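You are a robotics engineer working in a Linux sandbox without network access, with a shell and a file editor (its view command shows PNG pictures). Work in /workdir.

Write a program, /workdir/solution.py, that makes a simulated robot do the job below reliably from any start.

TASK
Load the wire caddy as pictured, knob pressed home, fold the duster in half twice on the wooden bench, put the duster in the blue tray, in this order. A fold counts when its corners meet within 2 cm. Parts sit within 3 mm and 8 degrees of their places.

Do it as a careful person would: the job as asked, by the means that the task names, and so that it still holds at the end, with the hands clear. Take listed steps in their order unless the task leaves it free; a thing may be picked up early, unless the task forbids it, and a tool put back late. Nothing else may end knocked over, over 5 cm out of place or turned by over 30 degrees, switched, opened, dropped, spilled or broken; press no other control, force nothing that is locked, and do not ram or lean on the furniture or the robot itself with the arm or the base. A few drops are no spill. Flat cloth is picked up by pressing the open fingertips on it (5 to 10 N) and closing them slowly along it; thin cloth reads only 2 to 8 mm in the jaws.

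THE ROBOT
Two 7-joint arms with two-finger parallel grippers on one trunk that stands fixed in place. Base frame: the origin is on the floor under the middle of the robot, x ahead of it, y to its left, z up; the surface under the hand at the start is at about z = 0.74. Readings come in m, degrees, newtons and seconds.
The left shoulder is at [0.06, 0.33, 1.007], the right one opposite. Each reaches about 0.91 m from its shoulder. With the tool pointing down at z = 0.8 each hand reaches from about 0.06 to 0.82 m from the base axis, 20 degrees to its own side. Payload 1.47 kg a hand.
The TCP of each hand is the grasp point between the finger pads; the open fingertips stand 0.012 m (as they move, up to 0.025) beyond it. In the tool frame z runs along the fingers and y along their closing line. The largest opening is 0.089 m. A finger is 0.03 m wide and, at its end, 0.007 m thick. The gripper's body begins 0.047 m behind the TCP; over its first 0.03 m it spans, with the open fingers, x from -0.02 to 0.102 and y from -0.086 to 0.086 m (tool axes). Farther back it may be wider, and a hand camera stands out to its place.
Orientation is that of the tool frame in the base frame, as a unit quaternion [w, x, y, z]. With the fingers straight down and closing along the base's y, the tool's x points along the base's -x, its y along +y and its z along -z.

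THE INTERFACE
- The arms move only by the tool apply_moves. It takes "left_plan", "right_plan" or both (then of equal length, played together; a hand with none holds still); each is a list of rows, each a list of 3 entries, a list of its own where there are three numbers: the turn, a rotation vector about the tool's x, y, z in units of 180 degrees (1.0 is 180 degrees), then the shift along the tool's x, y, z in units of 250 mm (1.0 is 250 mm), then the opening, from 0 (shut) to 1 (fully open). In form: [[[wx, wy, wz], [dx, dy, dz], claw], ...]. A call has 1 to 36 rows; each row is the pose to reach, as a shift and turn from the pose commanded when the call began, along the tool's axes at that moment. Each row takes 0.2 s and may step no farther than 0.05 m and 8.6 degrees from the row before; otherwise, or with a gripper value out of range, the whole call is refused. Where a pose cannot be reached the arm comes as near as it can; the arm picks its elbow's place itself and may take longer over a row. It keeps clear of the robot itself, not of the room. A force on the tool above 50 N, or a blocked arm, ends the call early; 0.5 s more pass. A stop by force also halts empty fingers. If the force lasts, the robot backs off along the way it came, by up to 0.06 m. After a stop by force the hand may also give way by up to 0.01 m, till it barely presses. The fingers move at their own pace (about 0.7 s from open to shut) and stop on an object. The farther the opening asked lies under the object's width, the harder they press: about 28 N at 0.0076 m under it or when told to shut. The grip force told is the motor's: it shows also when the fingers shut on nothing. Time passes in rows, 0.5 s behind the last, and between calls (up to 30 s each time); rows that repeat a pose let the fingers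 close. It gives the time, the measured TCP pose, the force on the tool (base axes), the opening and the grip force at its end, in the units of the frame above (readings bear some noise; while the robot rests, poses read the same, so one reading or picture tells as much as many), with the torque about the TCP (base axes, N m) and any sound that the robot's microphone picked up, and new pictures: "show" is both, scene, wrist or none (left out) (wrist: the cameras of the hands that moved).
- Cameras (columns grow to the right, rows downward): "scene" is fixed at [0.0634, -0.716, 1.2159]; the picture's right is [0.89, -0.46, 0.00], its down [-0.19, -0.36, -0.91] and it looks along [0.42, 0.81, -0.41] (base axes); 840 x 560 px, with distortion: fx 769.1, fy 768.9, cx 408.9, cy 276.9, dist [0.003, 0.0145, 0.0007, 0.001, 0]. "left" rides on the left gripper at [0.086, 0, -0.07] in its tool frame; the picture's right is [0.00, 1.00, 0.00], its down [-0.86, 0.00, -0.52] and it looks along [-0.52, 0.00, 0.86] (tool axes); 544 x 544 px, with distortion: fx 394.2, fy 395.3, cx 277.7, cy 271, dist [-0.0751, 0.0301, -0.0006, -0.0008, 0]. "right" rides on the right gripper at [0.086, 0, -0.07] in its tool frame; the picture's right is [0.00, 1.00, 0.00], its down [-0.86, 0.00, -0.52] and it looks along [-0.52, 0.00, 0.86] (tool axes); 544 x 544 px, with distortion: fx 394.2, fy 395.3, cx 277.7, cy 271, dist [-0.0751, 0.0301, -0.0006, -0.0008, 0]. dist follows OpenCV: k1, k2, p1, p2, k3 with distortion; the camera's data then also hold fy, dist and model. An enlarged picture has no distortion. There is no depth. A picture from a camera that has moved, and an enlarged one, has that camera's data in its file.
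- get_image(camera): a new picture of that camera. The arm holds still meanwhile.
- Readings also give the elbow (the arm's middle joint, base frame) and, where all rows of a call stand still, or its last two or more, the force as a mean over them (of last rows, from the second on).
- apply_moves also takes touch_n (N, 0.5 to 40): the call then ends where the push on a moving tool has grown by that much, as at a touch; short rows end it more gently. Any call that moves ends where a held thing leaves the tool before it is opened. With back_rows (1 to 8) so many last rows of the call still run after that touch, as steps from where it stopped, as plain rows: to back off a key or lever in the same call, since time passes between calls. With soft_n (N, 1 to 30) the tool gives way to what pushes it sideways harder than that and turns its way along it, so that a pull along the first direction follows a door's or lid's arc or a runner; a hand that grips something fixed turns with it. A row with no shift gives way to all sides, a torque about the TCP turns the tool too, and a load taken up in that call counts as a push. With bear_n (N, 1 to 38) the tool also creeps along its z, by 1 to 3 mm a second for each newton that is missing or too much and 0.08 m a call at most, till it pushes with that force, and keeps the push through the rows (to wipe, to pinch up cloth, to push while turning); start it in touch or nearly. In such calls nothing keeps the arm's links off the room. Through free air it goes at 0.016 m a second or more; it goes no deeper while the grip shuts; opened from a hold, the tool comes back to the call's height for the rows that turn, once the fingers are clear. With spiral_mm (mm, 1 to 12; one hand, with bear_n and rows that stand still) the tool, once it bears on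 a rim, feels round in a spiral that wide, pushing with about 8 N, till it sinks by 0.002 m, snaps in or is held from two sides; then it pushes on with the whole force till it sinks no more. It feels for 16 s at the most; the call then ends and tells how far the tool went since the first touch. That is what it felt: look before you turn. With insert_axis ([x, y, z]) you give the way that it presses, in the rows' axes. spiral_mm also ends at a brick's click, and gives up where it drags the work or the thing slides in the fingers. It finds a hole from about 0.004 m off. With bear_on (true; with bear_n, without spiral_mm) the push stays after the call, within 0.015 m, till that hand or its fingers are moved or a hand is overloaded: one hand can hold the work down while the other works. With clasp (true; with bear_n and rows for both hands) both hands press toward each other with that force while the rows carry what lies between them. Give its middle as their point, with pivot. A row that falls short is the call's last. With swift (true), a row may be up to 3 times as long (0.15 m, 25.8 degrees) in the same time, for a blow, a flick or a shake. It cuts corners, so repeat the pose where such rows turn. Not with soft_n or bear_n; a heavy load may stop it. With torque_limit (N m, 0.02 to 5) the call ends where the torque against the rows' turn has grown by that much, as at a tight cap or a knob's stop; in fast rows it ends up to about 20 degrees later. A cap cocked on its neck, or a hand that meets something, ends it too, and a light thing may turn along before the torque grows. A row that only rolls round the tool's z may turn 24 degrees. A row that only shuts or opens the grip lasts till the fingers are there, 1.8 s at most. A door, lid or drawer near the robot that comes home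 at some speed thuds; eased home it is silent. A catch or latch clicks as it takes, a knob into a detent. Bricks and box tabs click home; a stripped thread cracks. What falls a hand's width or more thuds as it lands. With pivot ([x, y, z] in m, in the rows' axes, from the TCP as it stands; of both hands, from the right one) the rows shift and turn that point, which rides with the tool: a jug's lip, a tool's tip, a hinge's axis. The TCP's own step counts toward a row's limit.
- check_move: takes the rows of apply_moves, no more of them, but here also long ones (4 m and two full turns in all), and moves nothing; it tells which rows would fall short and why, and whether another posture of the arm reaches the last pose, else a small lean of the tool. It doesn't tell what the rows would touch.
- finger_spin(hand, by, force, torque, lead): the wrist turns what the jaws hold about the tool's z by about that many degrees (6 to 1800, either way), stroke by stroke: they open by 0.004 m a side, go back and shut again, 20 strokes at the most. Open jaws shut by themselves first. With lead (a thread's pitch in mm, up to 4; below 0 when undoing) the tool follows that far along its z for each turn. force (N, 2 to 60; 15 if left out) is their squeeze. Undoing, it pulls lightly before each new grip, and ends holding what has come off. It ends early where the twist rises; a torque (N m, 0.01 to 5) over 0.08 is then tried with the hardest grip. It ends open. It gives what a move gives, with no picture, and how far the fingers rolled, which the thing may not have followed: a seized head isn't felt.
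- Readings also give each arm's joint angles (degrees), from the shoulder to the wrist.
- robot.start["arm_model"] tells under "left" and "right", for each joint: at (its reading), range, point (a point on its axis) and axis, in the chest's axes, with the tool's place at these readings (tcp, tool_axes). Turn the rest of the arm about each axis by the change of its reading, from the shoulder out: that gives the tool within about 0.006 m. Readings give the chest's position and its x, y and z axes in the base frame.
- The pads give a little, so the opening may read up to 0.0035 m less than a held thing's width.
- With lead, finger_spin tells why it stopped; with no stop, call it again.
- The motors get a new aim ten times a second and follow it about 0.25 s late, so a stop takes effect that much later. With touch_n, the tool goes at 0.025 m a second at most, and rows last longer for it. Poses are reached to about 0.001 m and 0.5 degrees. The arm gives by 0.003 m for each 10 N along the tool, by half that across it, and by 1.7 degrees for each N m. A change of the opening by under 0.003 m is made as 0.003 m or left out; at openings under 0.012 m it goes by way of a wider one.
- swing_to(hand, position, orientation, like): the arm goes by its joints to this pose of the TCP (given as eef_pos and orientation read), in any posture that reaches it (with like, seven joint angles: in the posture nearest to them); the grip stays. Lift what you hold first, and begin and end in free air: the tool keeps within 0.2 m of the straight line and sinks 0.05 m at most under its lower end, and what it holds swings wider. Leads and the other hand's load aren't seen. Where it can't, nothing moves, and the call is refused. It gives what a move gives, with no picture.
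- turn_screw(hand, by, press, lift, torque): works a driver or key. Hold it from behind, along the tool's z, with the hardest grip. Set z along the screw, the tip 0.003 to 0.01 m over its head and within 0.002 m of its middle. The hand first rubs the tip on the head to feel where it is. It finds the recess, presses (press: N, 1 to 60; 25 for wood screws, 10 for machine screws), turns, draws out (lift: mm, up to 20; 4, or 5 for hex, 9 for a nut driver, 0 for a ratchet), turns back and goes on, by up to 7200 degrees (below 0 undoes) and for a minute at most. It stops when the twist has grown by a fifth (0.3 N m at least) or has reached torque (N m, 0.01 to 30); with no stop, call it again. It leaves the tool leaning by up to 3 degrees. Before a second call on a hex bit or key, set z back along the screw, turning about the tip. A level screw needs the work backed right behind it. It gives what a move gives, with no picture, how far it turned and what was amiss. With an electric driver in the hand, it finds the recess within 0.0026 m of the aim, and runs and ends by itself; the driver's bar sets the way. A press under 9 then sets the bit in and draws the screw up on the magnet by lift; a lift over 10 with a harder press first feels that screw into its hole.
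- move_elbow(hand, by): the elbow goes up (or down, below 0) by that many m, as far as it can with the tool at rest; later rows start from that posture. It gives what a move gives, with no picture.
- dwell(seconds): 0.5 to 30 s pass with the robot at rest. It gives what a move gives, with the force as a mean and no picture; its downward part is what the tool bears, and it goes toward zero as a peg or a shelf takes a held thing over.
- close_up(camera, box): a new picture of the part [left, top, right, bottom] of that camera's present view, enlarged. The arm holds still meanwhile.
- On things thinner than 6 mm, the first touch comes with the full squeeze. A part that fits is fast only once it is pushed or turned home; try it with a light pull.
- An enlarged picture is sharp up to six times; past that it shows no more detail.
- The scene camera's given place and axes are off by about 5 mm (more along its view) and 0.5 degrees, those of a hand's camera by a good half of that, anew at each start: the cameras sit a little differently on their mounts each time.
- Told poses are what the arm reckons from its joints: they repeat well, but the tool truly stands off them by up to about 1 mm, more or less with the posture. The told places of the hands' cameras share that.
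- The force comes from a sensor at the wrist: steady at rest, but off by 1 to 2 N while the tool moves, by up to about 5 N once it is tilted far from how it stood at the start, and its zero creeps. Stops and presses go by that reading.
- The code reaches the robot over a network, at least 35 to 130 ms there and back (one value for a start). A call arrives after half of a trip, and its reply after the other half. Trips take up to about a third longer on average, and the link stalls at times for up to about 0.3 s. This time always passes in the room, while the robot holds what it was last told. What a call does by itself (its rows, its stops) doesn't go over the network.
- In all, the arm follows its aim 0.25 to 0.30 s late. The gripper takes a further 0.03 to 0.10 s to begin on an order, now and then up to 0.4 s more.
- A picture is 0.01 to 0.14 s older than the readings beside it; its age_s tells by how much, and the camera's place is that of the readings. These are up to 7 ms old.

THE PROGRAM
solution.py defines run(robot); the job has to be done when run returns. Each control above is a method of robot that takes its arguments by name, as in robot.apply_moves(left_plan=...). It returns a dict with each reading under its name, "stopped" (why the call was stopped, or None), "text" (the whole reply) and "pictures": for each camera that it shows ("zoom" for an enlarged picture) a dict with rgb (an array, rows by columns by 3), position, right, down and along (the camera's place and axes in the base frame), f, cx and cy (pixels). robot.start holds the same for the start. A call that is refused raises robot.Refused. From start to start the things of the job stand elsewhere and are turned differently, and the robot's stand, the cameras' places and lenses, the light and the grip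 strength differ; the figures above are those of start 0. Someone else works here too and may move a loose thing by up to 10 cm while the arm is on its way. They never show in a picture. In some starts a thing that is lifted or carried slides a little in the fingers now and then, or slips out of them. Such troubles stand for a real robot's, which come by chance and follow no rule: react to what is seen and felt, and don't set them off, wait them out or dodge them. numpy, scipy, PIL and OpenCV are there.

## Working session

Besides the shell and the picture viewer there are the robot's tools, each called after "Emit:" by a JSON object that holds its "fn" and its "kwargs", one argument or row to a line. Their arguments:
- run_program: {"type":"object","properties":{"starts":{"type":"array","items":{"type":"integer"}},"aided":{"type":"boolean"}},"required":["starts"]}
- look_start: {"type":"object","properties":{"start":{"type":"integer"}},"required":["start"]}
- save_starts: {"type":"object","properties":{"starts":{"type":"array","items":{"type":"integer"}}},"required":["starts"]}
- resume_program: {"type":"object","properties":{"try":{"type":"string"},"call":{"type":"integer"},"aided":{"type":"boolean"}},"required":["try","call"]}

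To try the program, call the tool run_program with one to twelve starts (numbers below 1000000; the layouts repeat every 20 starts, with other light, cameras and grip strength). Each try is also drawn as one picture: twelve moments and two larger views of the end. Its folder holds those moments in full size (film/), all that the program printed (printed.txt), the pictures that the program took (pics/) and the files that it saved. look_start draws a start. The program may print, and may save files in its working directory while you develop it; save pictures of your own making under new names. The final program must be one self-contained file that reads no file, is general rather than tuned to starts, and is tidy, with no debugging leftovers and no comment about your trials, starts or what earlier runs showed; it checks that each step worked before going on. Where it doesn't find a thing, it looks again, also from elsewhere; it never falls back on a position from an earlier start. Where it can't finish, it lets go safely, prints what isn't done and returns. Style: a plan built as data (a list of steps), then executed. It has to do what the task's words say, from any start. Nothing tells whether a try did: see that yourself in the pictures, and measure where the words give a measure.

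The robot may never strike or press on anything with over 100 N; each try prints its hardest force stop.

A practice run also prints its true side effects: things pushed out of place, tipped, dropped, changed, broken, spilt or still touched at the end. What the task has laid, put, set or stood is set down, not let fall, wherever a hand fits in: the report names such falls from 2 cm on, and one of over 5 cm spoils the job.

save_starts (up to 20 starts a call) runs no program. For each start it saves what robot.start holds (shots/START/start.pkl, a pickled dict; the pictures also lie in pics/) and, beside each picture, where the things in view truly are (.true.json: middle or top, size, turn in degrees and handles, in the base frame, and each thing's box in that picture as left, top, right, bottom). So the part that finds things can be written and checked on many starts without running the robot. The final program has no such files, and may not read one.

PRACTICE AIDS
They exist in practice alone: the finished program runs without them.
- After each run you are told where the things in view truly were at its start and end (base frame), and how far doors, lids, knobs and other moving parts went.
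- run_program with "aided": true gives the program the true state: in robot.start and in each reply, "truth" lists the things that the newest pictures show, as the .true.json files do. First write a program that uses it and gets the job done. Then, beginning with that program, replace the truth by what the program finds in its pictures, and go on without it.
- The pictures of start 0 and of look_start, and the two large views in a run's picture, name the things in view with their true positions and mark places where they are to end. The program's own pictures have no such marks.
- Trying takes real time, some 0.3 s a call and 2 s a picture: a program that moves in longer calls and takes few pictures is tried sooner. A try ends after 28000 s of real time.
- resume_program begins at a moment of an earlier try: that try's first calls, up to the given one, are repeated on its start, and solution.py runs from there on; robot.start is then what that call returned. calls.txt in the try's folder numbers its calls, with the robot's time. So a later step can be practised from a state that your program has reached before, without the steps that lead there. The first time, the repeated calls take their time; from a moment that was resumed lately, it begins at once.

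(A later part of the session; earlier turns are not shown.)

```bash
cd /workdir; sed -n 1,420p solution.py
```

```text
"""Loads the wire caddy, folds the duster in half twice and lays it in the blue tray.

Everything is found with the two hand cameras. Lengths are in metres, angles in degrees.
"""
from collections import Counter, namedtuple
from contextlib import suppress
from itertools import product

import cv2
import numpy as np
from scipy import ndimage
from scipy.spatial.transform import Rotation

BENCH_Z = 0.740
BOARD_Z = 0.751
BOARD_HALF = np.array([0.135, 0.150])
BOARD_FROM_CADDY = np.array([0.0, 0.105, 0.0])
CADDY_HALF = np.array([0.098, 0.032])
CADDY_DECK = 0.012
LEAFLET_BEHIND_CADDY = 0.06
POST_PITCH = 0.066
POST_RADIUS = 0.004
POST_TOPS = {1: 0.0755, 0: 0.085, -1: 0.0755}
REEL_RADIUS, REEL_HEIGHT = 0.022, 0.024
KNOB_RADIUS, KNOB_HEIGHT = 0.010, 0.017
BAR_HALF = np.array([0.080, 0.011, 0.007])

SHOULDERS = {"left": np.array([0.06, 0.33]), "right": np.array([0.06, -0.33])}
FULL_WIDTH = 0.0888
FINGER_HALF = 0.014
CAMERA_AT = np.array([0.0864, 0.0, -0.0704])
CAMERA_AXES = np.array([[0, 1, 0], [-0.85594, 0, -0.51707], [-0.51707, 0, 0.85594]]).T
DOWN = np.diag([-1.0, 1.0, -1.0])
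X, Y, Z = np.eye(3)


class Setback(Exception):
    """One attempt at a step did not work; the step may be tried again."""


class Undone(Setback):
    """What the step before should have left is not there; that step has to be done again."""


# ---------------------------------------------------------------- geometry

class Pose:
    """A frame: its origin and its axes (as columns)."""

    def __init__(self, at, axes=np.eye(3)):
        self.at = np.array(at, float)
        self.axes = np.array(axes, float)

    def out(self, points):
        return np.asarray(points) @ self.axes.T + self.at

    def into(self, points):
        return (np.asarray(points) - self.at) @ self.axes

    def __mul__(self, inner):
        return Pose(self.out(inner.at), self.axes @ inner.axes)

    def inverse(self):
        return Pose(self.into(np.zeros(3)), self.axes.T)

    def moved(self, shift):
        return Pose(self.at + shift, self.axes)

    def at_height(self, z):
        return Pose([self.at[0], self.at[1], z], self.axes)

    def at_least(self, z):
        return self.at_height(max(z, self.at[2]))

    @property
    def tilt(self):
        return np.degrees(np.arccos(np.clip(self.axes[2, 2], -1, 1)))

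    @property
    def lying(self):
        return 50 < self.tilt < 150


def turn(vector):
    """The rotation matrix of a rotation vector in degrees."""
    return Rotation.from_rotvec(np.radians(vector)).as_matrix()


def turn_vector(matrix):
    return np.degrees(Rotation.from_matrix(matrix).as_rotvec())


def unit(vector):
    return vector / (np.linalg.norm(vector, axis=-1, keepdims=True) + 1e-12)


def length(vector):
    return np.linalg.norm(vector, axis=-1)


def wrap(angle):
    return (angle + 180) % 360 - 180


def square_to(angle):
    """The heading nearest to straight ahead among those square or parallel to this one."""
    return wrap(4 * angle) / 4


def heading(vector):
    return np.degrees(np.arctan2(vector[1], vector[0]))


def toward(angle):
    return np.array([np.cos(np.radians(angle)), np.sin(np.radians(angle)), 0.0])


def point(xy, z):
    return np.array([xy[0], xy[1], z])


def lean_of(axis):
    """The shortest rotation vector that takes the vertical into this axis."""
    if length(axis[:2]) < 1e-9:
        return X * (0 if axis[2] > 0 else 180)
    return unit(np.cross(Z, axis)) * np.degrees(np.arccos(np.clip(axis[2], -1, 1)))


def pointing(direction, tilt):
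    """The lean that tilts the fingers toward a level direction."""
    return np.cross(direction, Z) * tilt


def tool_axes(yaw, lean=np.zeros(3)):
    """Fingers down, the camera on the side opposite to the heading yaw, then leaned."""
    return turn(lean) @ turn(Z * yaw) @ DOWN


def yaw_and_lean(axes):
    lean = lean_of(-axes[:, 2])
    return heading(-(turn(-lean) @ axes)[:, 0]), lean


def tip_reach(width):
    """How far the fingertips stand beyond the TCP at this opening."""
    return np.interp(width, [0, 0.008, 0.022, 0.0448, 0.0668, 0.0888],
                     [0.0242, 0.025, 0.025, 0.0237, 0.0194, 0.0122])


def box_corners(low, high):
    return np.array([[x, y, z] for x in (low[0], high[0]) for y in (low[1], high[1]) for z in (low[2], high[2])])


def box_distance(points, low, high):
    """Distance of points from a box, below zero inside it."""
    beyond = np.maximum(np.subtract(low, points), np.subtract(points, high))
    return length(np.maximum(beyond, 0)) + np.minimum(beyond.max(-1), 0)


def finger_boxes(width):
    """The fingers and their links, as boxes in the tool frame."""
    gap, tip = width / 2, tip_reach(width)
    boxes = []
    for y0, y1, half, z0, z1 in ((gap, gap + 0.011, FINGER_HALF, tip - 0.040, tip),
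                                 (gap - 0.003, gap + 0.024, 0.017, tip - 0.075, tip - 0.038)):
        boxes += [((-half, y0, z0), (half, y1, z1)), ((-half, -y1, z0), (half, -y0, z1))]
    return boxes


# ---------------------------------------------------------------- pictures

BENCH_CHROMA = np.array([0.28, 0.0])


def chroma_of(rgb):
    """Warmth and greenness of each pixel; shade changes neither."""
    r, g, b = np.moveaxis(np.log(rgb + 2.0), -1, 0)
    return np.stack([r - b, g - (r + b) / 2], -1)


def white_balance(rgb):
    """Channel gains that give the bench, the commonest brownish thing in view, its usual colour."""
    pixels = cv2.blur(rgb.astype(np.float32), (5, 5))[::4, ::4].reshape(-1, 3)
    pixels = pixels[(pixels[:, 1] > 50) & (pixels[:, 1] < 150)]
    chroma, centre = chroma_of(pixels), BENCH_CHROMA
    near = np.ones(len(pixels), bool)
    for radius in (0.25, 0.2, 0.12, 0.08, 0.06):
        closer = length(chroma - centre) < radius
        if closer.sum() > 50:
            near, centre = closer, np.median(chroma[closer], 0)
    warm, green = BENCH_CHROMA - centre
    gain = np.exp([warm / 2, green, -warm / 2])
    return (gain * 88 / np.median(pixels[near, 1] * gain[1])).astype(np.float32)


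def sample(image, uv):
    flat = np.asarray(uv, np.float32).reshape(-1, uv.shape[-2], 2)
    values = cv2.remap(image, flat[..., 0], flat[..., 1], cv2.INTER_LINEAR, borderValue=0)
    return values.reshape(uv.shape[:-1] + image.shape[2:])


class View:
    """A hand camera's picture, with the camera's place and the fingers masked out."""

    def __init__(self, picture, tool, mount, width, gain, board=None):
        self.tool, self.camera, self.board = tool, tool * mount, board
        self.focal = np.array([picture["f"], picture["fy"]])
        self.centre = np.array([picture["cx"], picture["cy"]])
        self.distortion = np.array(picture["dist"], float)
        self.rgb = cv2.GaussianBlur(picture["rgb"].astype(np.float32) * gain, (0, 0), 0.7)
        smooth = cv2.GaussianBlur(self.rgb, (0, 0), 1.0)
        self.hue, self.saturation, self.value = cv2.split(cv2.cvtColor(smooth, cv2.COLOR_RGB2HSV))
        self.warmth, self.greenness = np.moveaxis(chroma_of(smooth), -1, 0)
        relative = np.log(smooth + 15)
        across, down = (cv2.Sobel(relative, cv2.CV_32F, *order) / 8 for order in ((1, 0), (0, 1)))
        self.grain = np.dstack([(across ** 2 - down ** 2).sum(2), (2 * across * down).sum(2)])
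        self.free = np.zeros(self.hue.shape, np.float32)
        self.free[4:-4, 4:-4] = 1
        if width is not None:
            for low, high in finger_boxes(width):
                self.hide(tool.out(box_corners(np.subtract(low, 0.0008), np.add(high, 0.0008))))

    def hide(self, points):
        cv2.fillConvexPoly(self.free, cv2.convexHull(np.int32(self.project(points))), 0)

    def project(self, points):
        local = self.camera.into(points)
        xy = np.clip(local[..., :2] / np.maximum(local[..., 2:], 1e-3), -1.5, 1.5)
        x, y, r = xy[..., 0], xy[..., 1], (xy ** 2).sum(-1)
        k1, k2, p1, p2, k3 = self.distortion
        radial = 1 + r * (k1 + r * (k2 + r * k3))
        return self.centre + self.focal * np.stack([x * radial + 2 * p1 * x * y + p2 * (r + 2 * x * x),
                                                    y * radial + 2 * p2 * x * y + p1 * (r + 2 * y * y)], -1)

    def on_plane(self, uv, z):
        """Where the rays through these pixels meet the level plane at height z."""
        flat = ((np.asarray(uv, float) - self.centre) / self.focal).reshape(-1, 1, 2)
        xy = cv2.undistortPoints(flat, np.eye(3), self.distortion).reshape(np.shape(uv))
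        rays = np.concatenate([xy, np.ones_like(xy[..., :1])], -1) @ self.camera.axes.T
        return self.camera.at + rays * (z - self.camera.at[2]) / np.minimum(rays[..., 2:], -1e-3)

    def sees(self, points):
        """Which points are in the picture, and behind neither the fingers nor the board's edge."""
        seen = sample(self.free, self.project(points)) > 0.5
        if self.board is None:
            return seen
        eye, points = self.board.into(self.camera.at), self.board.into(points)
        crossing = eye + (points - eye) * eye[2] / (eye[2] - points[:, 2:])
        return seen & ((points[:, 2] > -0.002) | np.any(abs(crossing[:, :2]) > BOARD_HALF, 1))

    def coloured(self, hue, spread, saturation, value=25):
        return ((abs(wrap(self.hue - hue)) < spread) & (self.saturation > saturation) & (self.value > value))


class Map:
    """A square piece of a level plane as one view shows it; rows run along x, columns along y."""

    def __init__(self, view, middle, half, z, cell):
        self.cell, self.z = cell, z
        self.origin = np.array(middle[:2]) - half
        steps = np.arange(0, 2 * half, cell)
        self.points = np.stack(np.broadcast_arrays(self.origin[0] + steps[:, None], self.origin[1] + steps, z), -1)
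        self.uv = view.project(self.points)
        self.seen = sample(view.free, self.uv) > 0.5

    def of(self, image):
        return sample(image.astype(np.float32), self.uv) * self.seen

    def disc(self, radius):
        size = 2 * int(round(radius / self.cell)) + 1
        return cv2.getStructuringElement(cv2.MORPH_ELLIPSE, (size, size))

    def patches(self, mask, thinnest=0.0, gaps=0.0):
        """The outlines of the mask's connected patches, as xy points, the largest first."""
        mask = cv2.morphologyEx(np.uint8(mask), cv2.MORPH_CLOSE, self.disc(gaps / 2))
        mask = cv2.morphologyEx(mask, cv2.MORPH_OPEN, self.disc(thinnest / 2))
        found = cv2.findContours(mask, cv2.RETR_EXTERNAL, cv2.CHAIN_APPROX_NONE)[0]
        return [self.origin + outline[:, 0, ::-1] * self.cell
                for outline in sorted(found, key=cv2.contourArea, reverse=True) if len(outline) > 8]


def area_of(outline):
    return cv2.contourArea(np.float32(outline))


def rectangle_of(outline):
    """Middle, heading of the long side, and (long, short) size of the smallest rectangle round xy points."""
    middle, size, angle = cv2.minAreaRect(np.float32(outline * 1000))
    return np.array(middle) / 1000, angle + 90 * (size[1] > size[0]), np.array(sorted(size)[::-1]) / 1000


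# ---------------------------------------------------------------- fitting known shapes to edges
# A shape is a function of the eye's place in the shape's own frame. It gives the edges that
# show from there, as an array of (point, direction) pairs.

def line_edge(start, end, count):
    start, end = np.array(start, float), np.array(end, float)
    return np.stack([np.linspace(start, end, count), np.tile(unit(end - start), (count, 1))], 1)


def ring_edge(centre, radius, count):
    angles = np.arange(count) * 2 * np.pi / count
    spokes = np.stack([np.cos(angles), np.sin(angles), 0 * angles], 1)
    return np.stack([centre + radius * spokes, np.cross(Z, spokes)], 1)


def hole_edge(centre, radius):
    return ring_edge(centre, radius, 14) * [[1], [-1]]


def rim_edge(z, radius, count, eye, whole):
    """A drum's rim: all of it, or the arc on the eye's side."""
    ring = ring_edge(Z * z, radius, count)
    return ring if whole else ring[ring[:, 0, :2] @ eye[:2] > radius ** 2]


def flank_edges(centre, radius, low, high, count, eye):
    side = unit(np.cross(Z, eye - centre)) * radius
    return [line_edge(centre + side + Z * high, centre + side + Z * low, count),
            line_edge(centre - side + Z * low, centre - side + Z * high, count)]


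def face_edges(half, z, counts, margin):
    (x, y), (nx, ny) = half[:2], counts
    return [line_edge((s * (margin - x), -s * y, z), (s * (x - margin), -s * y, z), nx) for s in (1, -1)] + \
           [line_edge((s * x, s * (margin - y), z), (s * x, s * (y - margin), z), ny) for s in (1, -1)]


def reel_shape(eye):
    edges = []
    for z in (REEL_HEIGHT / 2, -REEL_HEIGHT / 2):
        facing = eye[2] / z > 1
        edges.append(rim_edge(z, REEL_RADIUS, 48 if facing else 36, eye, facing))
        if facing:
            edges.append(hole_edge(Z * z, 0.0045))
    return np.concatenate(edges)


def knob_shape(eye):
    half, bevel = KNOB_HEIGHT / 2, 0.0014
    edges = flank_edges(np.zeros(3), KNOB_RADIUS, 0.002 - half, half - 0.003, 6, eye)
    edges.append(rim_edge(-half, KNOB_RADIUS, 28, eye, eye[2] < -half))
    flat = ring_edge(Z * half, KNOB_RADIUS - bevel, 28)
    if unit(eye)[2] > 0.6:
        edges.append(flat)
    elif eye[2] > half:
        edges += [flat[flat[:, 0, :2] @ eye[:2] < 0], rim_edge(half - bevel, KNOB_RADIUS, 28, eye, False)]
    else:
        edges.append(rim_edge(half - bevel, KNOB_RADIUS, 28, eye, False))
    if unit(eye)[2] < -0.3:
        edges.append(hole_edge(Z * -half, 0.0038))
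    return np.concatenate(edges)


def bar_shape(eye):
    holes = [hole_edge(point((k * POST_PITCH, 0), BAR_HALF[2]), 0.0044) for k in (-1, 0, 1)]
    return np.concatenate(face_edges(BAR_HALF, BAR_HALF[2], (24, 6), 0.003) + holes)


def caddy_shape(eye):
    edges = face_edges(CADDY_HALF, CADDY_DECK, (24, 10), 0.006)
    for post, top in POST_TOPS.items():
        edges += flank_edges(X * post * POST_PITCH, POST_RADIUS, CADDY_DECK + 0.015, top - 0.006, 10, eye)
    return np.concatenate(edges)


def finger_shape(eye):
    """The open fingers' outline, about the camera's nominal place."""
    y = FULL_WIDTH / 2
    edges = np.concatenate([line_edge((0.011, y, 0.01012), (-0.010, y, 0.01012), 12),
                            line_edge((-0.01396, y, 0.007), (-0.01396, y, -0.028), 18),
                            line_edge((0.01339, y + 0.0065, 0.01245), (0.01339, y + 0.0035, 0.01245), 3),
                            line_edge((0.01339, y + 0.0092, 0.0005), (0.01339, y + 0.0092, 0.0105), 6),
                            line_edge((0.01339, y + 0.01019, -0.019), (0.01339, y + 0.01019, -0.006), 7)])
    return np.concatenate([edges, edges * [[1, -1, 1], [-1, 1, -1]]]) - [CAMERA_AT, np.zeros(3)]


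def edges_in(view, shape, pose):
    """A shape's edge points that the view shows: own coordinates, pixels and normals."""
    edges = shape(pose.into(view.camera.at))
    uv = view.project(pose.out(edges[:, 0]))
    along = unit(view.project(pose.out(edges[:, 0] + 1e-4 * edges[:, 1])) - uv)
    seen = view.sees(pose.out(edges[:, 0]))
    return edges[seen, 0], uv[seen], along[seen, ::-1] * [-1, 1], seen.mean()


def edge_match(view, uv, normals):
    """From 0 to 1: how well the picture's edges run through these pixels, square to the normals."""
    doubled = np.stack([normals[:, 0] ** 2 - normals[:, 1] ** 2, 2 * normals[:, 0] * normals[:, 1]], -1)
    grain = sample(view.grain, uv)
    strength = np.sqrt(length(grain))
    aligned = np.maximum((unit(grain) * doubled).sum(-1), 0) ** 4
    return (aligned * strength / (strength + 0.025)).mean(-1)


def rate(view, shape, pose):
    _, uv, normals, share = edges_in(view, shape, pose)
    return edge_match(view, uv, normals) * min(1.0, share / 0.7) if len(uv) > 10 else 0.0


def slide_onto_edges(view, shape, pose, reach):
    """The pose shifted level by up to reach to where the edges match best, with its rating."""
    _, uv, normals, share = edges_in(view, shape, pose)
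    if len(uv) <= 10:
        return 0.0, pose
    pixels = reach * view.focal[0] / length(pose.at - view.camera.at)
    steps = np.arange(-pixels, pixels + 1, 1.5)
    shifts = np.stack(np.meshgrid(steps, steps), -1).reshape(-1, 1, 2)
    match = edge_match(view, uv + shifts, normals)
    best = view.on_plane(view.project(pose.at) + shifts[match.argmax(), 0], pose.at[2])
    return match.max() * min(1.0, share / 0.7), Pose(best, pose.axes)


def edge_offsets(view, uv, normals, reach):
    """How far along each normal the strongest edge lies, and how much it can be trusted."""
    steps = np.arange(-reach, reach + 0.01, 0.25)
    line = uv[:, None] + normals[:, None] * steps[:, None]
    ahead, behind = (sample(view.rgb, line + side * normals[:, None]) for side in (0.75, -0.75))
    slope = length(ahead - behind) * (sample(view.free, line) > 0.9)
    peak = (slope * (1 - 0.4 * (steps / reach) ** 2)).argmax(1)
```

```bash
cd /workdir; sed -n 420,960p solution.py
```

```text
    peak = (slope * (1 - 0.4 * (steps / reach) ** 2)).argmax(1)
    top = slope[np.arange(len(uv)), peak]
    weight = np.maximum(slope - 0.6 * top[:, None], 0) * (abs(steps - steps[peak, None]) < 1.6)
    return (weight * steps).sum(1) / (weight.sum(1) + 1e-9), top ** 2 / (top ** 2 + 25)


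def fit_shape(view, shape, pose, shift_sigma, turn_sigma, frame=np.eye(3), reaches=(5, 4, 3, 2.5, 2.5)):
    """The pose that lays the shape on the view's edges, held to the given one by sigmas along the frame's axes.

    A seventh unknown lets the outline grow or shrink a little, as blur makes it do.
    """
    sigma = np.r_[shift_sigma, turn_sigma, 0.4]

    def changed(state):
        change = state * sigma
        return Pose(pose.at + frame @ change[:3], turn(frame @ change[3:6]) @ pose.axes)

    state = np.zeros(7)
    for reach in reaches:
        own, uv, normals, _ = edges_in(view, shape, changed(state))
        if len(uv) < 5:
            break
        offset, trust = edge_offsets(view, uv, normals, reach)
        offset = offset - state[6] * sigma[6]
        columns = [((view.project(changed(state + 0.01 * nudge).out(own)) - uv) * normals).sum(1) / 0.01
                   for nudge in np.eye(7)[:6]]
        slope, step = np.stack(columns + [np.full(len(uv), sigma[6])], 1), np.zeros(7)
        for scale in (reach / 2, reach / 4, 0.6):
            weighted = slope.T * trust / (1 + ((offset - slope @ step) / scale) ** 2) / 0.8 ** 2
            step = np.linalg.solve(weighted @ slope + np.eye(7), weighted @ offset - state)
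        state = state + step
    return changed(state)


def find_mount(pictures):
    """The camera's true place on the gripper, from how it shows the open fingers."""
    nominal = Pose(CAMERA_AT, CAMERA_AXES)
    brightest = np.max([picture["rgb"].max(2) for picture in pictures], 0)
    view = View(dict(pictures[0], rgb=np.dstack([brightest] * 3)), Pose(np.zeros(3)), nominal, None, 1.0)
    shifts = np.stack(np.meshgrid(*[np.arange(-36, 37, 2.0)] * 2), -1).reshape(-1, 1, 2)
    best, seed = -1, None
    for depth in np.arange(-0.009, 0.0091, 0.0015):
        pose = Pose(CAMERA_AT + CAMERA_AXES[:, 2] * depth)
        _, uv, normals, _ = edges_in(view, finger_shape, pose)
        outside, inside = (sample(view.value, uv + shifts + side * normals) for side in (2.5, -2.5))
        contrast = np.clip((outside - inside) / (inside + 10), 0, 0.6).mean(1)
        if contrast.max() > best:
            distance = nominal.into(pose.out(finger_shape(None)[:, 0]))[:, 2].mean()
            best = contrast.max()
            seed = pose.moved(CAMERA_AXES[:, :2] @ (shifts[contrast.argmax(), 0] * distance / view.focal))
    fingers = fit_shape(view, finger_shape, seed, [0.003] * 3, [0.15] * 3)
    return Pose(CAMERA_AT) * fingers.inverse() * nominal


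# ---------------------------------------------------------------- finding the rigid things

COLOURS = {"red": (2, 9, 0.35), "orange": (21, 9, 0.50), "yellow": (48, 12, 0.52), "green": (135, 25, 0.22),
           "blue": (221, 14, 0.42), "purple": (284, 20, 0.22), "duster": (53, 14.5, 0.40)}
LEVEL = [0.1, 0.1]
FLIP = Pose(np.zeros(3), turn(X * 180))


def painted(view, colour, loosely=False):
    if colour == "black" and loosely:
        return (view.saturation < 0.35) & (view.value < 190)
    if colour == "black":
        neutral = (abs(view.warmth - 0.05) < 0.1) & (abs(view.greenness) < 0.07) & (view.value < 130)
        return neutral | (view.value < 48) & (view.saturation < 0.35) & (view.warmth > -0.1)
    if colour == "white":
        return (view.saturation < 0.24) & (view.value > 105)
    if colour == "wood":
        return view.coloured(34, 9, 0.28, 135) & (view.saturation < 0.52)
    hue, spread, saturation = COLOURS[colour]
    if loosely:
        return view.coloured(hue, 1.3 * spread, 0.55 * saturation, 12)
    return view.coloured(hue, spread, saturation)


def share_painted(view, colour, points, loosely=True):
    """The share of those of the points in sight that show this colour."""
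    points = points[view.sees(points)]
    return sample(np.float32(painted(view, colour, loosely)), view.project(points)).mean() if len(points) else 0.0


def find_caddy(view, middle):
    """The caddy's frame: on the board, x toward its red end."""
    plan = Map(view, middle, 0.4, BOARD_Z + CADDY_DECK, 0.0015)
    for outline in plan.patches(plan.of(painted(view, "wood")) > 0.5, thinnest=0.022, gaps=0.010)[:5]:
        centre, angle, size = rectangle_of(outline)
        if not (0.15 < size[0] < 0.25 and 0.045 < size[1] < 0.10):
            continue
        seeds = [slide_onto_edges(view, caddy_shape, Pose(point(centre, BOARD_Z), turn(Z * (angle + k))), 0.03)
                 for k in (-4, -2, 0, 2, 4)]
        caddy = fit_shape(view, caddy_shape, max(seeds, key=lambda seed: seed[0])[1], [0.01, 0.01, 0.002], LEVEL + [3])
        stripe = np.linspace((0.0955, -0.025, CADDY_DECK), (0.0955, 0.025, CADDY_DECK), 12)
        for end in (caddy, caddy * Pose(np.zeros(3), turn(Z * 180))):
            if share_painted(view, "red", end.out(stripe)) > 0.4 and rate(view, caddy_shape, end) > 0.45:
                return end.at_height(BOARD_Z)
    return None


class Jig:
    """The board with the caddy in its brackets."""

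    def __init__(self, caddy):
        self.caddy = caddy
        self.board = caddy * Pose(BOARD_FROM_CADDY)
        self.posts = np.concatenate([self.on_post(post, np.arange(top, CADDY_DECK, -0.005))
                                     for post, top in POST_TOPS.items()])
        self.edge = self.board.out(np.concatenate(face_edges(BOARD_HALF, -0.0025, (50, 50), 0))[:, 0])
        self.leaflet = np.array([point(caddy.at + [LEAFLET_BEHIND_CADDY + 0.36 * z, -y, 0], BENCH_Z + z)
                                 for y in np.arange(0, 0.5, 0.02) for z in np.arange(0, 0.27, 0.02)])

    def on_post(self, post, height):
        return self.caddy.out(X * post * POST_PITCH + np.multiply.outer(height, Z))

    def floor(self, at, margin=0.0):
        """The height of what lies under these points."""
        def over(frame, half):
            return np.all(abs(frame.into(at)[..., :2]) < half + margin, -1)

        return np.select([over(self.caddy, CADDY_HALF), over(self.board, BOARD_HALF)],
                         [BOARD_Z + CADDY_DECK, BOARD_Z], BENCH_Z)

    def screened(self, at):
        """Whether these points lie behind the leaflet, where its printed parts would seem to be."""
        return (at[..., 0] > self.caddy.at[0] + LEAFLET_BEHIND_CADDY + 0.02) & (at[..., 1] < self.caddy.at[1] - 0.02)

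    def unrest(self, points):
        """How far a thing with these surface points floats over the floor or sinks into it."""
        sunk = (self.floor(points, -0.003) - points[:, 2]).max()
        afloat = (points[:, 2] - self.floor(points, 0.003)).min()
        unpropped = points[:, 2].min() - self.floor(points.mean(0), 0.001)
        return max(sunk, afloat, unpropped, 0.0)


class Drum:
    """A reel. Its frame has z along the bore, toward the end that goes on top."""

    headings, rolls = range(0, 180, 20), [0]

    def __init__(self, colour, shape, radius, height, good):
        self.colour, self.shape, self.radius, self.height, self.good = colour, shape, radius, height, good
        self.width = 2 * radius
        self.cloud = np.concatenate([ring_edge(Z * z, share * radius, 24)[:, 0]
                                     for z, share in ((height / 2, 1), (height / 2, 0.5), (0, 1), (-height / 2, 1))])
        self.skin = np.concatenate([ring_edge(Z * z, 0.65 * radius, 12)[:, 0] for z in (0.4 * height, 0)])

    def spots(self, view, middle, half, jig):
        """Places where a patch of the right colour and size lies, the likeliest first."""
        plan = Map(view, middle, half + 2 * self.radius, BENCH_Z + self.height, self.radius / 11)
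        inner = np.pad(plan.disc(0.85 * self.radius), 13)
        outer = plan.disc(2 * self.radius) - np.pad(plan.disc(1.55 * self.radius), 5)
        kernel = inner / inner.sum() - 0.6 * outer / outer.sum()
        mask = painted(view, self.colour)
        searched = (length(plan.points[..., :2] - middle[:2]) < half) & ~jig.screened(plan.points)
        match = cv2.filter2D(plan.of(mask), -1, kernel) * searched
        peaks = (match > 0.42) & (match == ndimage.maximum_filter(match, 15))
        order = np.argsort(-match[peaks])
        found = []
        pixels = np.argwhere(mask)[:, ::-1]
        for spot in plan.points[peaks][order][:8]:
            uv, reach = view.project(spot), 1.4 * self.radius * view.focal[0] / length(spot - view.camera.at)
            for _ in range(3):
                uv = np.vstack([pixels[length(pixels - uv) < reach], uv]).mean(0)
            spot = view.on_plane(uv, plan.z)
            if all(length(spot - other) > self.radius for other in found):
                found.append(spot)
        return found[:4]

    def guesses(self, view, spot, jig):
        """The ways it may rest there, in three groups: standing or on a post, leaning, lying."""
        def at_height(z, axes):
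            return Pose(view.on_plane(view.project(spot), z), axes)

        floors = {float(jig.floor(spot, margin)) for margin in (-0.025, 0, 0.025)}
        levels = [max(floors) + level * REEL_HEIGHT for level in (1, 2) if max(floors) > BOARD_Z]
        rise = self.radius * np.sin(np.radians(24)) + self.height / 2 * np.cos(np.radians(24))
        return ([at_height(floor + self.height / 2, np.eye(3)) for floor in list(floors) + levels],
                [at_height(min(floors) + rise, turn(toward(angle) * 24)) for angle in range(0, 360, 45)],
                [at_height(floor + self.radius, turn(toward(angle) * 90))
                 for angle in self.headings for floor in floors])

    def refine(self, view, guess):
        lean = 1.5 if guess.tilt < 1 else 8
        return fit_shape(view, self.shape, guess, [0.004, 0.004, 0.0012], [lean, lean, 8])

    def misfit(self, view, pose):
        """How much of its colour shows just outside the silhouette that it would have in this pose."""
        hull = cv2.convexHull(np.float32(view.project(pose.out(self.cloud))))[:, 0]
        halo = hull + 3 * unit(hull - view.project(pose.at))
        return sample(np.float32(painted(view, self.colour)), halo).mean() if self.colour != "black" else 0.0

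    def find(self, view, middle, half, jig, earlier=()):
        """Its pose in the view. Earlier pairs of a view and a pose help to tell how it rests."""
        def merit(pose):
            return (rate(view, self.shape, pose) - 0.5 * self.misfit(view, pose) - 0.03 * (5 < pose.tilt < 80)
                    + sum(0.5 * slide_onto_edges(other, self.shape, pose, 0.0015)[0] for other, _ in earlier)
                    - min(0.1, 30 * max(0, jig.unrest(pose.out(self.cloud)) - 0.0015)))

        for spot in self.spots(view, middle, half, jig):
            seeds = [pose for _, pose in earlier if length(pose.at - spot) < 0.04]
            for guesses, count in zip(self.guesses(view, spot, jig), (5, 3, 4)):
                slid = [slide_onto_edges(view, self.shape, guess, 0.004 + self.radius / 4) for guess in guesses]
                seeds += [pose for _, pose in sorted(slid, key=lambda seed: -seed[0])[:count]]
            best = max((self.refine(view, pose) for pose in seeds), key=merit)
            if self.shows(view, best):
                return self.top_up(view, best)
        return None

    def top_up(self, view, pose):
        return pose if pose.tilt < 90 else pose * FLIP

    def shows(self, view, pose):
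        return rate(view, self.shape, pose) > self.good and share_painted(view, self.colour, pose.out(self.skin)) > 0.55


class Knob(Drum):
    """The knob. It is about as long as it is wide, so its shading has to tell how it rests."""

    headings, rolls = range(0, 360, 20), [0, 90, 180, 270]

    def misfit(self, view, pose):
        """Also counts how uneven the shade is where it should be even: on its end, and along its flank."""
        eye = unit(pose.into(view.camera.at))
        spokes = ring_edge(np.zeros(3), 1, 24)[:, 0]
        patches = [(spoke * self.radius + np.outer(np.linspace(-0.0065, 0.0055, 7), Z), spoke @ eye)
                   for spoke in spokes if spoke @ eye > 0.25]
        if abs(eye[2]) > 0.25:
            end = np.concatenate([spokes * 0.0055, spokes * 0.0075]) + Z * np.sign(eye[2]) * self.height / 2
            patches.append((end, 7 * abs(eye[2])))
        shade, own = np.log(view.value + 15), np.float32(painted(view, self.colour, True))
        uneven, weights = [0.0], [1e-6]
        for points, weight in patches:
            uv = view.project(pose.out(points))
            shown = view.sees(pose.out(points)) & (sample(own, uv) > 0.5)
            if shown.sum() > 3:
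                uneven.append(sample(shade, uv)[shown].std())
                weights.append(weight * shown.mean())
        return super().misfit(view, pose) + 9 * np.average(uneven, weights=weights)

    def top_up(self, view, pose):
        """The same pose with z toward the end without a hole."""
        facing = pose if pose.into(view.camera.at)[2] > 0 else pose * FLIP
        rings = (facing.out(ring_edge(Z * self.height / 2, radius, 12)[:, 0]) for radius in (0.002, 0.0065))
        middle, rim = (np.median(sample(view.value, view.project(ring))) for ring in rings)
        return facing * FLIP if middle < 0.75 * rim else facing


class Bar:
    """The top bar. Its frame has x along it and z along its holes."""

    colour, shape, good, rolls = "white", staticmethod(bar_shape), 0.45, [0]
    width, height = 2 * BAR_HALF[1], 2 * BAR_HALF[2]
    cloud = np.array([[x, y, z] for x in np.linspace(-1, 1, 33) for y in (-1, 0, 1) for z in (-1, 1)]) * BAR_HALF
    skin = np.array([[x, 0, BAR_HALF[2]] for x in (-0.05, -0.04, -0.03, -0.02, 0.02, 0.03, 0.04, 0.05)])
    shows = Drum.shows

    def find(self, view, middle, half, jig, earlier=()):
        plan = Map(view, middle, half + 0.09, BOARD_Z + self.height, 0.001)
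        light = plan.of(painted(view, "white") * view.value)
        for outline in [patch for level in (175, 150, 120) for patch in plan.patches(light > level, 0.010, 0.012)[:8]]:
            centre, angle, size = rectangle_of(outline)
            if not (0.09 < size[0] < 0.19 and 0.015 < size[1] < 0.04):
                continue
            poses = []
            for floor, slope in ((BOARD_Z, 0), (BENCH_Z, 0), (BOARD_Z - 0.002, 6), (BOARD_Z - 0.002, -6)):
                top = view.on_plane(view.project(point(centre, plan.z)), floor + self.height)
                guess = Pose(top - Z * BAR_HALF[2], turn(Z * angle) @ turn(Y * slope))
                guess = slide_onto_edges(view, bar_shape, guess, 0.008 + abs(0.16 - size[0]) / 2)[1]
                poses.append(fit_shape(view, bar_shape, guess, [0.004, 0.004, 0.002], [1, 1 + abs(slope) / 2, 3],
                                       guess.axes))
            best = max(poses, key=lambda pose: rate(view, bar_shape, pose) + 0.02 * (pose.tilt < 2)
                       + sum(0.5 * slide_onto_edges(other, bar_shape, pose, 0.0015)[0] for other, _ in earlier))
            if self.shows(view, best):
                return best
        return None


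PARTS = {colour + " reel": Drum(colour, reel_shape, REEL_RADIUS, REEL_HEIGHT, 0.42)
         for colour in ("red", "black", "blue", "yellow", "green", "orange")}
PARTS["top bar"] = Bar()
PARTS["knob"] = Knob("purple", knob_shape, KNOB_RADIUS, KNOB_HEIGHT, 0.35)


# ---------------------------------------------------------------- the arms

ROW_STEP, ROW_TURN, CALL_ROWS = 0.045, 8.0, 36
SHOULDER_Z, ARM_LENGTH = 1.007, 0.648
SHOULDER_RANGE, FOREARM_RANGE = (-80, 45), 100
PARKED = {"left": Pose([0.33, 0.47, 1.02], tool_axes(-150)), "right": Pose([0.33, -0.47, 1.02], tool_axes(-190))}


def bearing(side, at):
    """The heading from the shoulder to a point."""
    return heading(at[:2] - SHOULDERS[side])


def wrist_roll(side, pose):
    """About how far the wrist is rolled from the middle of its range."""
    return wrap(yaw_and_lean(pose.axes)[0] - bearing(side, pose.at) + 180)


def wrist_yaw(side, pose):
    """The pose's yaw, counted so that the wrist's stop does not lie between any two yaws."""
    return bearing(side, pose.at) - 180 + wrist_roll(side, pose)


def usual_posture(side, pose):
    """Joint angles near those that reach the pose with the elbow up."""
    mirror = 1 if side == "left" else -1
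    return [float(angle) for angle in (-mirror * bearing(side, pose.at), -20, 0, 118, 0, 82,
                                       mirror * wrist_roll(side, pose))]


def along_fingers(pose, distance):
    return pose.moved(pose.axes[:, 2] * distance)


def wrist_span(side, pose):
    """From the shoulder to the wrist's middle, which stands off the tool's axis toward the shoulder."""
    shoulder = along_fingers(pose, -0.247).into(point(SHOULDERS[side], SHOULDER_Z))
    return np.hypot(shoulder[2], length(shoulder[:2]) - 0.076)


def strain(side, pose):
    """How far the wrist would lie too near to the shoulder or too far from it."""
    span = wrist_span(side, pose)
    return max(0.0, 0.135 - span, span - (ARM_LENGTH - 0.010))


def in_reach(side, pose):
    """The pose, drawn level toward the shoulder as far as the arm's length demands."""
    excess = max(0.0, wrist_span(side, pose) - (ARM_LENGTH - 0.005))
    return pose.moved(1.05 * excess * unit(point(SHOULDERS[side] - pose.at[:2], 0)))


def between(side, start, end, share):
    leans = [yaw_and_lean(pose.axes)[1] for pose in (start, end)]
    yaws = [wrist_yaw(side, pose) for pose in (start, end)]
    return Pose(start.at + share * (end.at - start.at),
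                tool_axes(yaws[0] + share * (yaws[1] - yaws[0]), leans[0] + share * (leans[1] - leans[0])))


def rows_needed(side, start, end, step):
    swept = np.hypot(wrist_yaw(side, end) - wrist_yaw(side, start),
                     length(yaw_and_lean(end.axes)[1] - yaw_and_lean(start.axes)[1]))
    count = max(1, int(np.ceil(max(length(end.at - start.at) / step, swept / ROW_TURN))))
    while True:
        axes = [between(side, start, end, k / count).axes for k in range(count + 1)]
        if all(length(turn_vector(a.T @ b)) < ROW_TURN + 0.3 for a, b in zip(axes, axes[1:])):
            return count
        count += 1


def camera_over(target, distance, yaw, slant=0.0):
    """The tool pose from which the hand's camera looks at the target, slanted from the vertical."""
    axes = turn(Z * yaw) @ turn(Y * (31.2 - slant)) @ DOWN
    return Pose(np.array(target) - axes @ (CAMERA_AXES[:, 2] * distance + CAMERA_AT), axes)


class Rig:
    """The two arms and their cameras, commanded by poses in the base frame."""

    def __init__(self, robot):
        self.robot, self.state = robot, robot.start
        self.opening = {side: FULL_WIDTH for side in SHOULDERS}
        self.mounts, self.gains = {}, {}
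        self.sounds = ""

    def pose(self, side):
        w, x, y, z = self.state[side + "_orientation"]
        return Pose(self.state[side + "_eef_pos"], Rotation.from_quat([x, y, z, w]).as_matrix())

    def width(self, side):
        return self.state[side + "_gripper_width"]

    def force(self, side):
        return np.array(self.state[side + "_ft_force"])

    def row(self, side, pose, opening):
        shift = self.pose(side).inverse() * pose
        return [(turn_vector(shift.axes) / 180).tolist(), (shift.at / 0.25).tolist(),
                float(np.clip(opening / FULL_WIDTH, 0, 1))]

    def apply(self, plans, options):
        self.state = self.robot.apply_moves(**plans, **options)
        self.sounds += str(self.state.get("heard", ""))

    def rows_through(self, ways, step):
        """Each hand's poses row by row, and for each row the number of the waypoint it leads to."""
        tracks, leads = {side: [self.pose(side)] for side in ways}, []
        for index, goals in enumerate(zip(*([in_reach(side, goal) for goal in way] for side, way in ways.items()))):
            count = max(rows_needed(side, tracks[side][-1], goal, step) for side, goal in zip(ways, goals))
            for side, goal in zip(ways, goals):
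                start = tracks[side][-1]
                tracks[side] += [between(side, start, goal, k / count) for k in range(1, count + 1)]
            leads += [index] * count
        return {side: track[1:] for side, track in tracks.items()}, leads

    def play(self, ways, step=ROW_STEP, **options):
        """Moves the hands together through their waypoints. True if nothing stopped them."""
        for _ in range(6):
            tracks, leads = self.rows_through(ways, step)
            plans = {side + "_plan": [self.row(side, pose, self.opening[side]) for pose in track[:CALL_ROWS]]
                     for side, track in tracks.items()}
            self.apply(plans, options)
            if self.state["stopped"] or len(leads) <= CALL_ROWS:
                break
            ways = {side: way[leads[CALL_ROWS]:] for side, way in ways.items()}
        return not self.state["stopped"]

    def move(self, side, *way, **options):
        return self.play({side: way}, **options)

    def is_at(self, side, goal, within=0.004):
        pose = self.pose(side)
        return length(pose.at - goal.at) < within and length(turn_vector(pose.axes.T @ goal.axes)) < within * 750

    def way_over(self, side, goal, height):
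        """Waypoints that go up to the height, across, and down to the goal."""
        here = self.pose(side)
        return ([here.at_height(height)] * bool(here.at[2] < height - 0.002)
                + [goal.at_height(height)] * bool(goal.at[2] < height - 0.002) + [goal])

    def rise(self, side, height):
        """Lifts a hand that is still low; where its arm would meet the trunk, it goes upright and outward first."""
        for _ in range(2):
            here = self.pose(side)
            if here.at[2] < height - 0.02:
                self.move(side, here.at_height(height))
            here = self.pose(side)
            if here.at[2] < height - 0.02:
                self.move(side, Pose(here.at + [0.02, 0, 0.04], tool_axes(yaw_and_lean(here.axes)[0])))

    def travel(self, side, goal, height, within=0.004):
        if length(in_reach(side, goal).at - goal.at) > within:
            raise Setback(f"{np.round(goal.at, 2)} is too far for the {side} hand")
        if not self.move(side, *self.way_over(side, goal, height)):
            raise Setback(f"the {side} hand was stopped on its way ({self.state['stopped']})")
        if not self.is_at(side, goal, within):
            self.move(side, goal)
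            if not self.is_at(side, goal, within):
                raise Setback(f"the {side} hand does not reach {np.round(goal.at, 2)}")

    def reaches(self, side, *way):
        track = self.rows_through({side: way}, 0.2)[0][side]
        rows = [self.row(side, pose, self.opening[side]) for pose in track[::-1][::1 + len(track) // CALL_ROWS][::-1]]
        return "fall short" not in self.robot.check_move(**{side + "_plan": rows})["text"]

    def swing(self, side, goal):
        """Brings the arm to the goal in its usual posture."""
        x, y, z, w = Rotation.from_matrix(goal.axes).as_quat().tolist()
        try:
            self.state = self.robot.swing_to(hand=side, position=goal.at.tolist(), orientation=[w, x, y, z],
                                             like=usual_posture(side, goal))
        except self.robot.Refused:
            self.move(side, goal)

    def unwind(self, side, free):
        """If the shoulder or the forearm has wound up, restores the arm's usual posture at a pose in free air."""
        shoulder, forearm = self.state[side + "_joint angles"][0:5:4]
        if not SHOULDER_RANGE[0] < shoulder < SHOULDER_RANGE[1] or abs(forearm) > FOREARM_RANGE:
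            self.move(side, free)
            self.swing(side, free)

    def fingers(self, openings, shifts=None, **options):
        """Runs the fingers through lists of openings, the hands still or shifted by as many vectors."""
        shifts = shifts or {side: np.zeros((len(widths), 3)) for side, widths in openings.items()}
        plans = {side + "_plan": [self.row(side, self.pose(side).moved(shift), width)
                                  for width, shift in zip(widths, shifts[side])] for side, widths in openings.items()}
        self.opening.update({side: widths[-1] for side, widths in openings.items()})
        self.apply(plans, options)

    def picture(self, side):
        """A new picture; it is taken again while the camera's exposure still burns out the colours."""
        for _ in range(3):
            picture = self.robot.get_image(camera=side)["pictures"][side]
            if ((picture["rgb"].max(2) > 252) & (picture["rgb"].min(2) < 170)).mean() < 0.07:
                break
        return picture

    def calibrate(self, side):
        """Learns the camera's mount and colour cast; the hand is open and looks at the bench."""
        picture = self.picture(side)
        self.mounts[side] = find_mount([picture, self.robot.start["pictures"][side]])
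        self.gains[side] = white_balance(picture["rgb"])

    def look(self, side, holding=False, board=None):
        picture = self.picture(side)
        told = np.array([picture["right"], picture["down"], picture["along"]]).T
        tool = Pose(self.pose(side).at, Rotation.from_matrix(told @ CAMERA_AXES.T).as_matrix())
        return View(picture, tool, self.mounts[side], None if holding else self.width(side), self.gains[side], board)


# ---------------------------------------------------------------- loading the caddy

LOADER = "left"
TRAVEL_Z = 0.890
FINGER_ROOM = 0.014
HOVER = 0.055
PRESS_HOME = 34
STEEPEST = 65
ASKEW = 13
NEAR_SEAT = 0.009
UPRIGHT_REACH = 0.68
REEL_YAWS, KNOB_YAWS = {0: 0, 180: 0}, {0: 0, 180: 0.006, 90: 0.009, -90: 0.009}
FAR_TILTS = (8, 15, 22, 29, 36)
BENCH_LOOKOUTS = [(0.51, 0.37), (0.55, 0.15), (0.50, 0.58), (0.62, 0.37)]
PART_LOOKOUTS = [(-0.02, -0.17, -90), (-0.02, 0.17, -90), (0.08, 0.0, -180), (0.20, 0.12, -180), (0.0, -0.40, -180),
                 (0.0, 0.38, -90)]


def hand_boxes(width):
    """The fingers, the gripper's body and the wrist behind it, as boxes in the tool frame."""
    span = 0.042 + width / 2
    return finger_boxes(width) + [((-0.02, -span, -0.077), (0.102, span, -0.047)),
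                                  ((-0.05, -0.075, -0.25), (0.115, 0.075, -0.077))]


class Loader:
    """Puts the parts on the caddy with one hand."""

    def __init__(self, rig):
        self.rig, self.jig = rig, None
        self.places, self.sightings = {}, {name: [] for name in PARTS}
        self.loaded, self.unsure = {}, False
        self.cloth, self.bumps = np.zeros((0, 3)), []

    # ---- looking

    def look(self):
        return self.rig.look(LOADER, board=self.jig and self.jig.board)

    def look_from_above(self, xy, distance=0.42, yaw=-90):
        self.rig.opening[LOADER] = FULL_WIDTH
        self.rig.move(LOADER, *self.rig.way_over(LOADER, camera_over(point(xy, BOARD_Z), distance, yaw, 8), TRAVEL_Z))
        return self.look()

    def find_jig(self):
        for xy in BENCH_LOOKOUTS:
```

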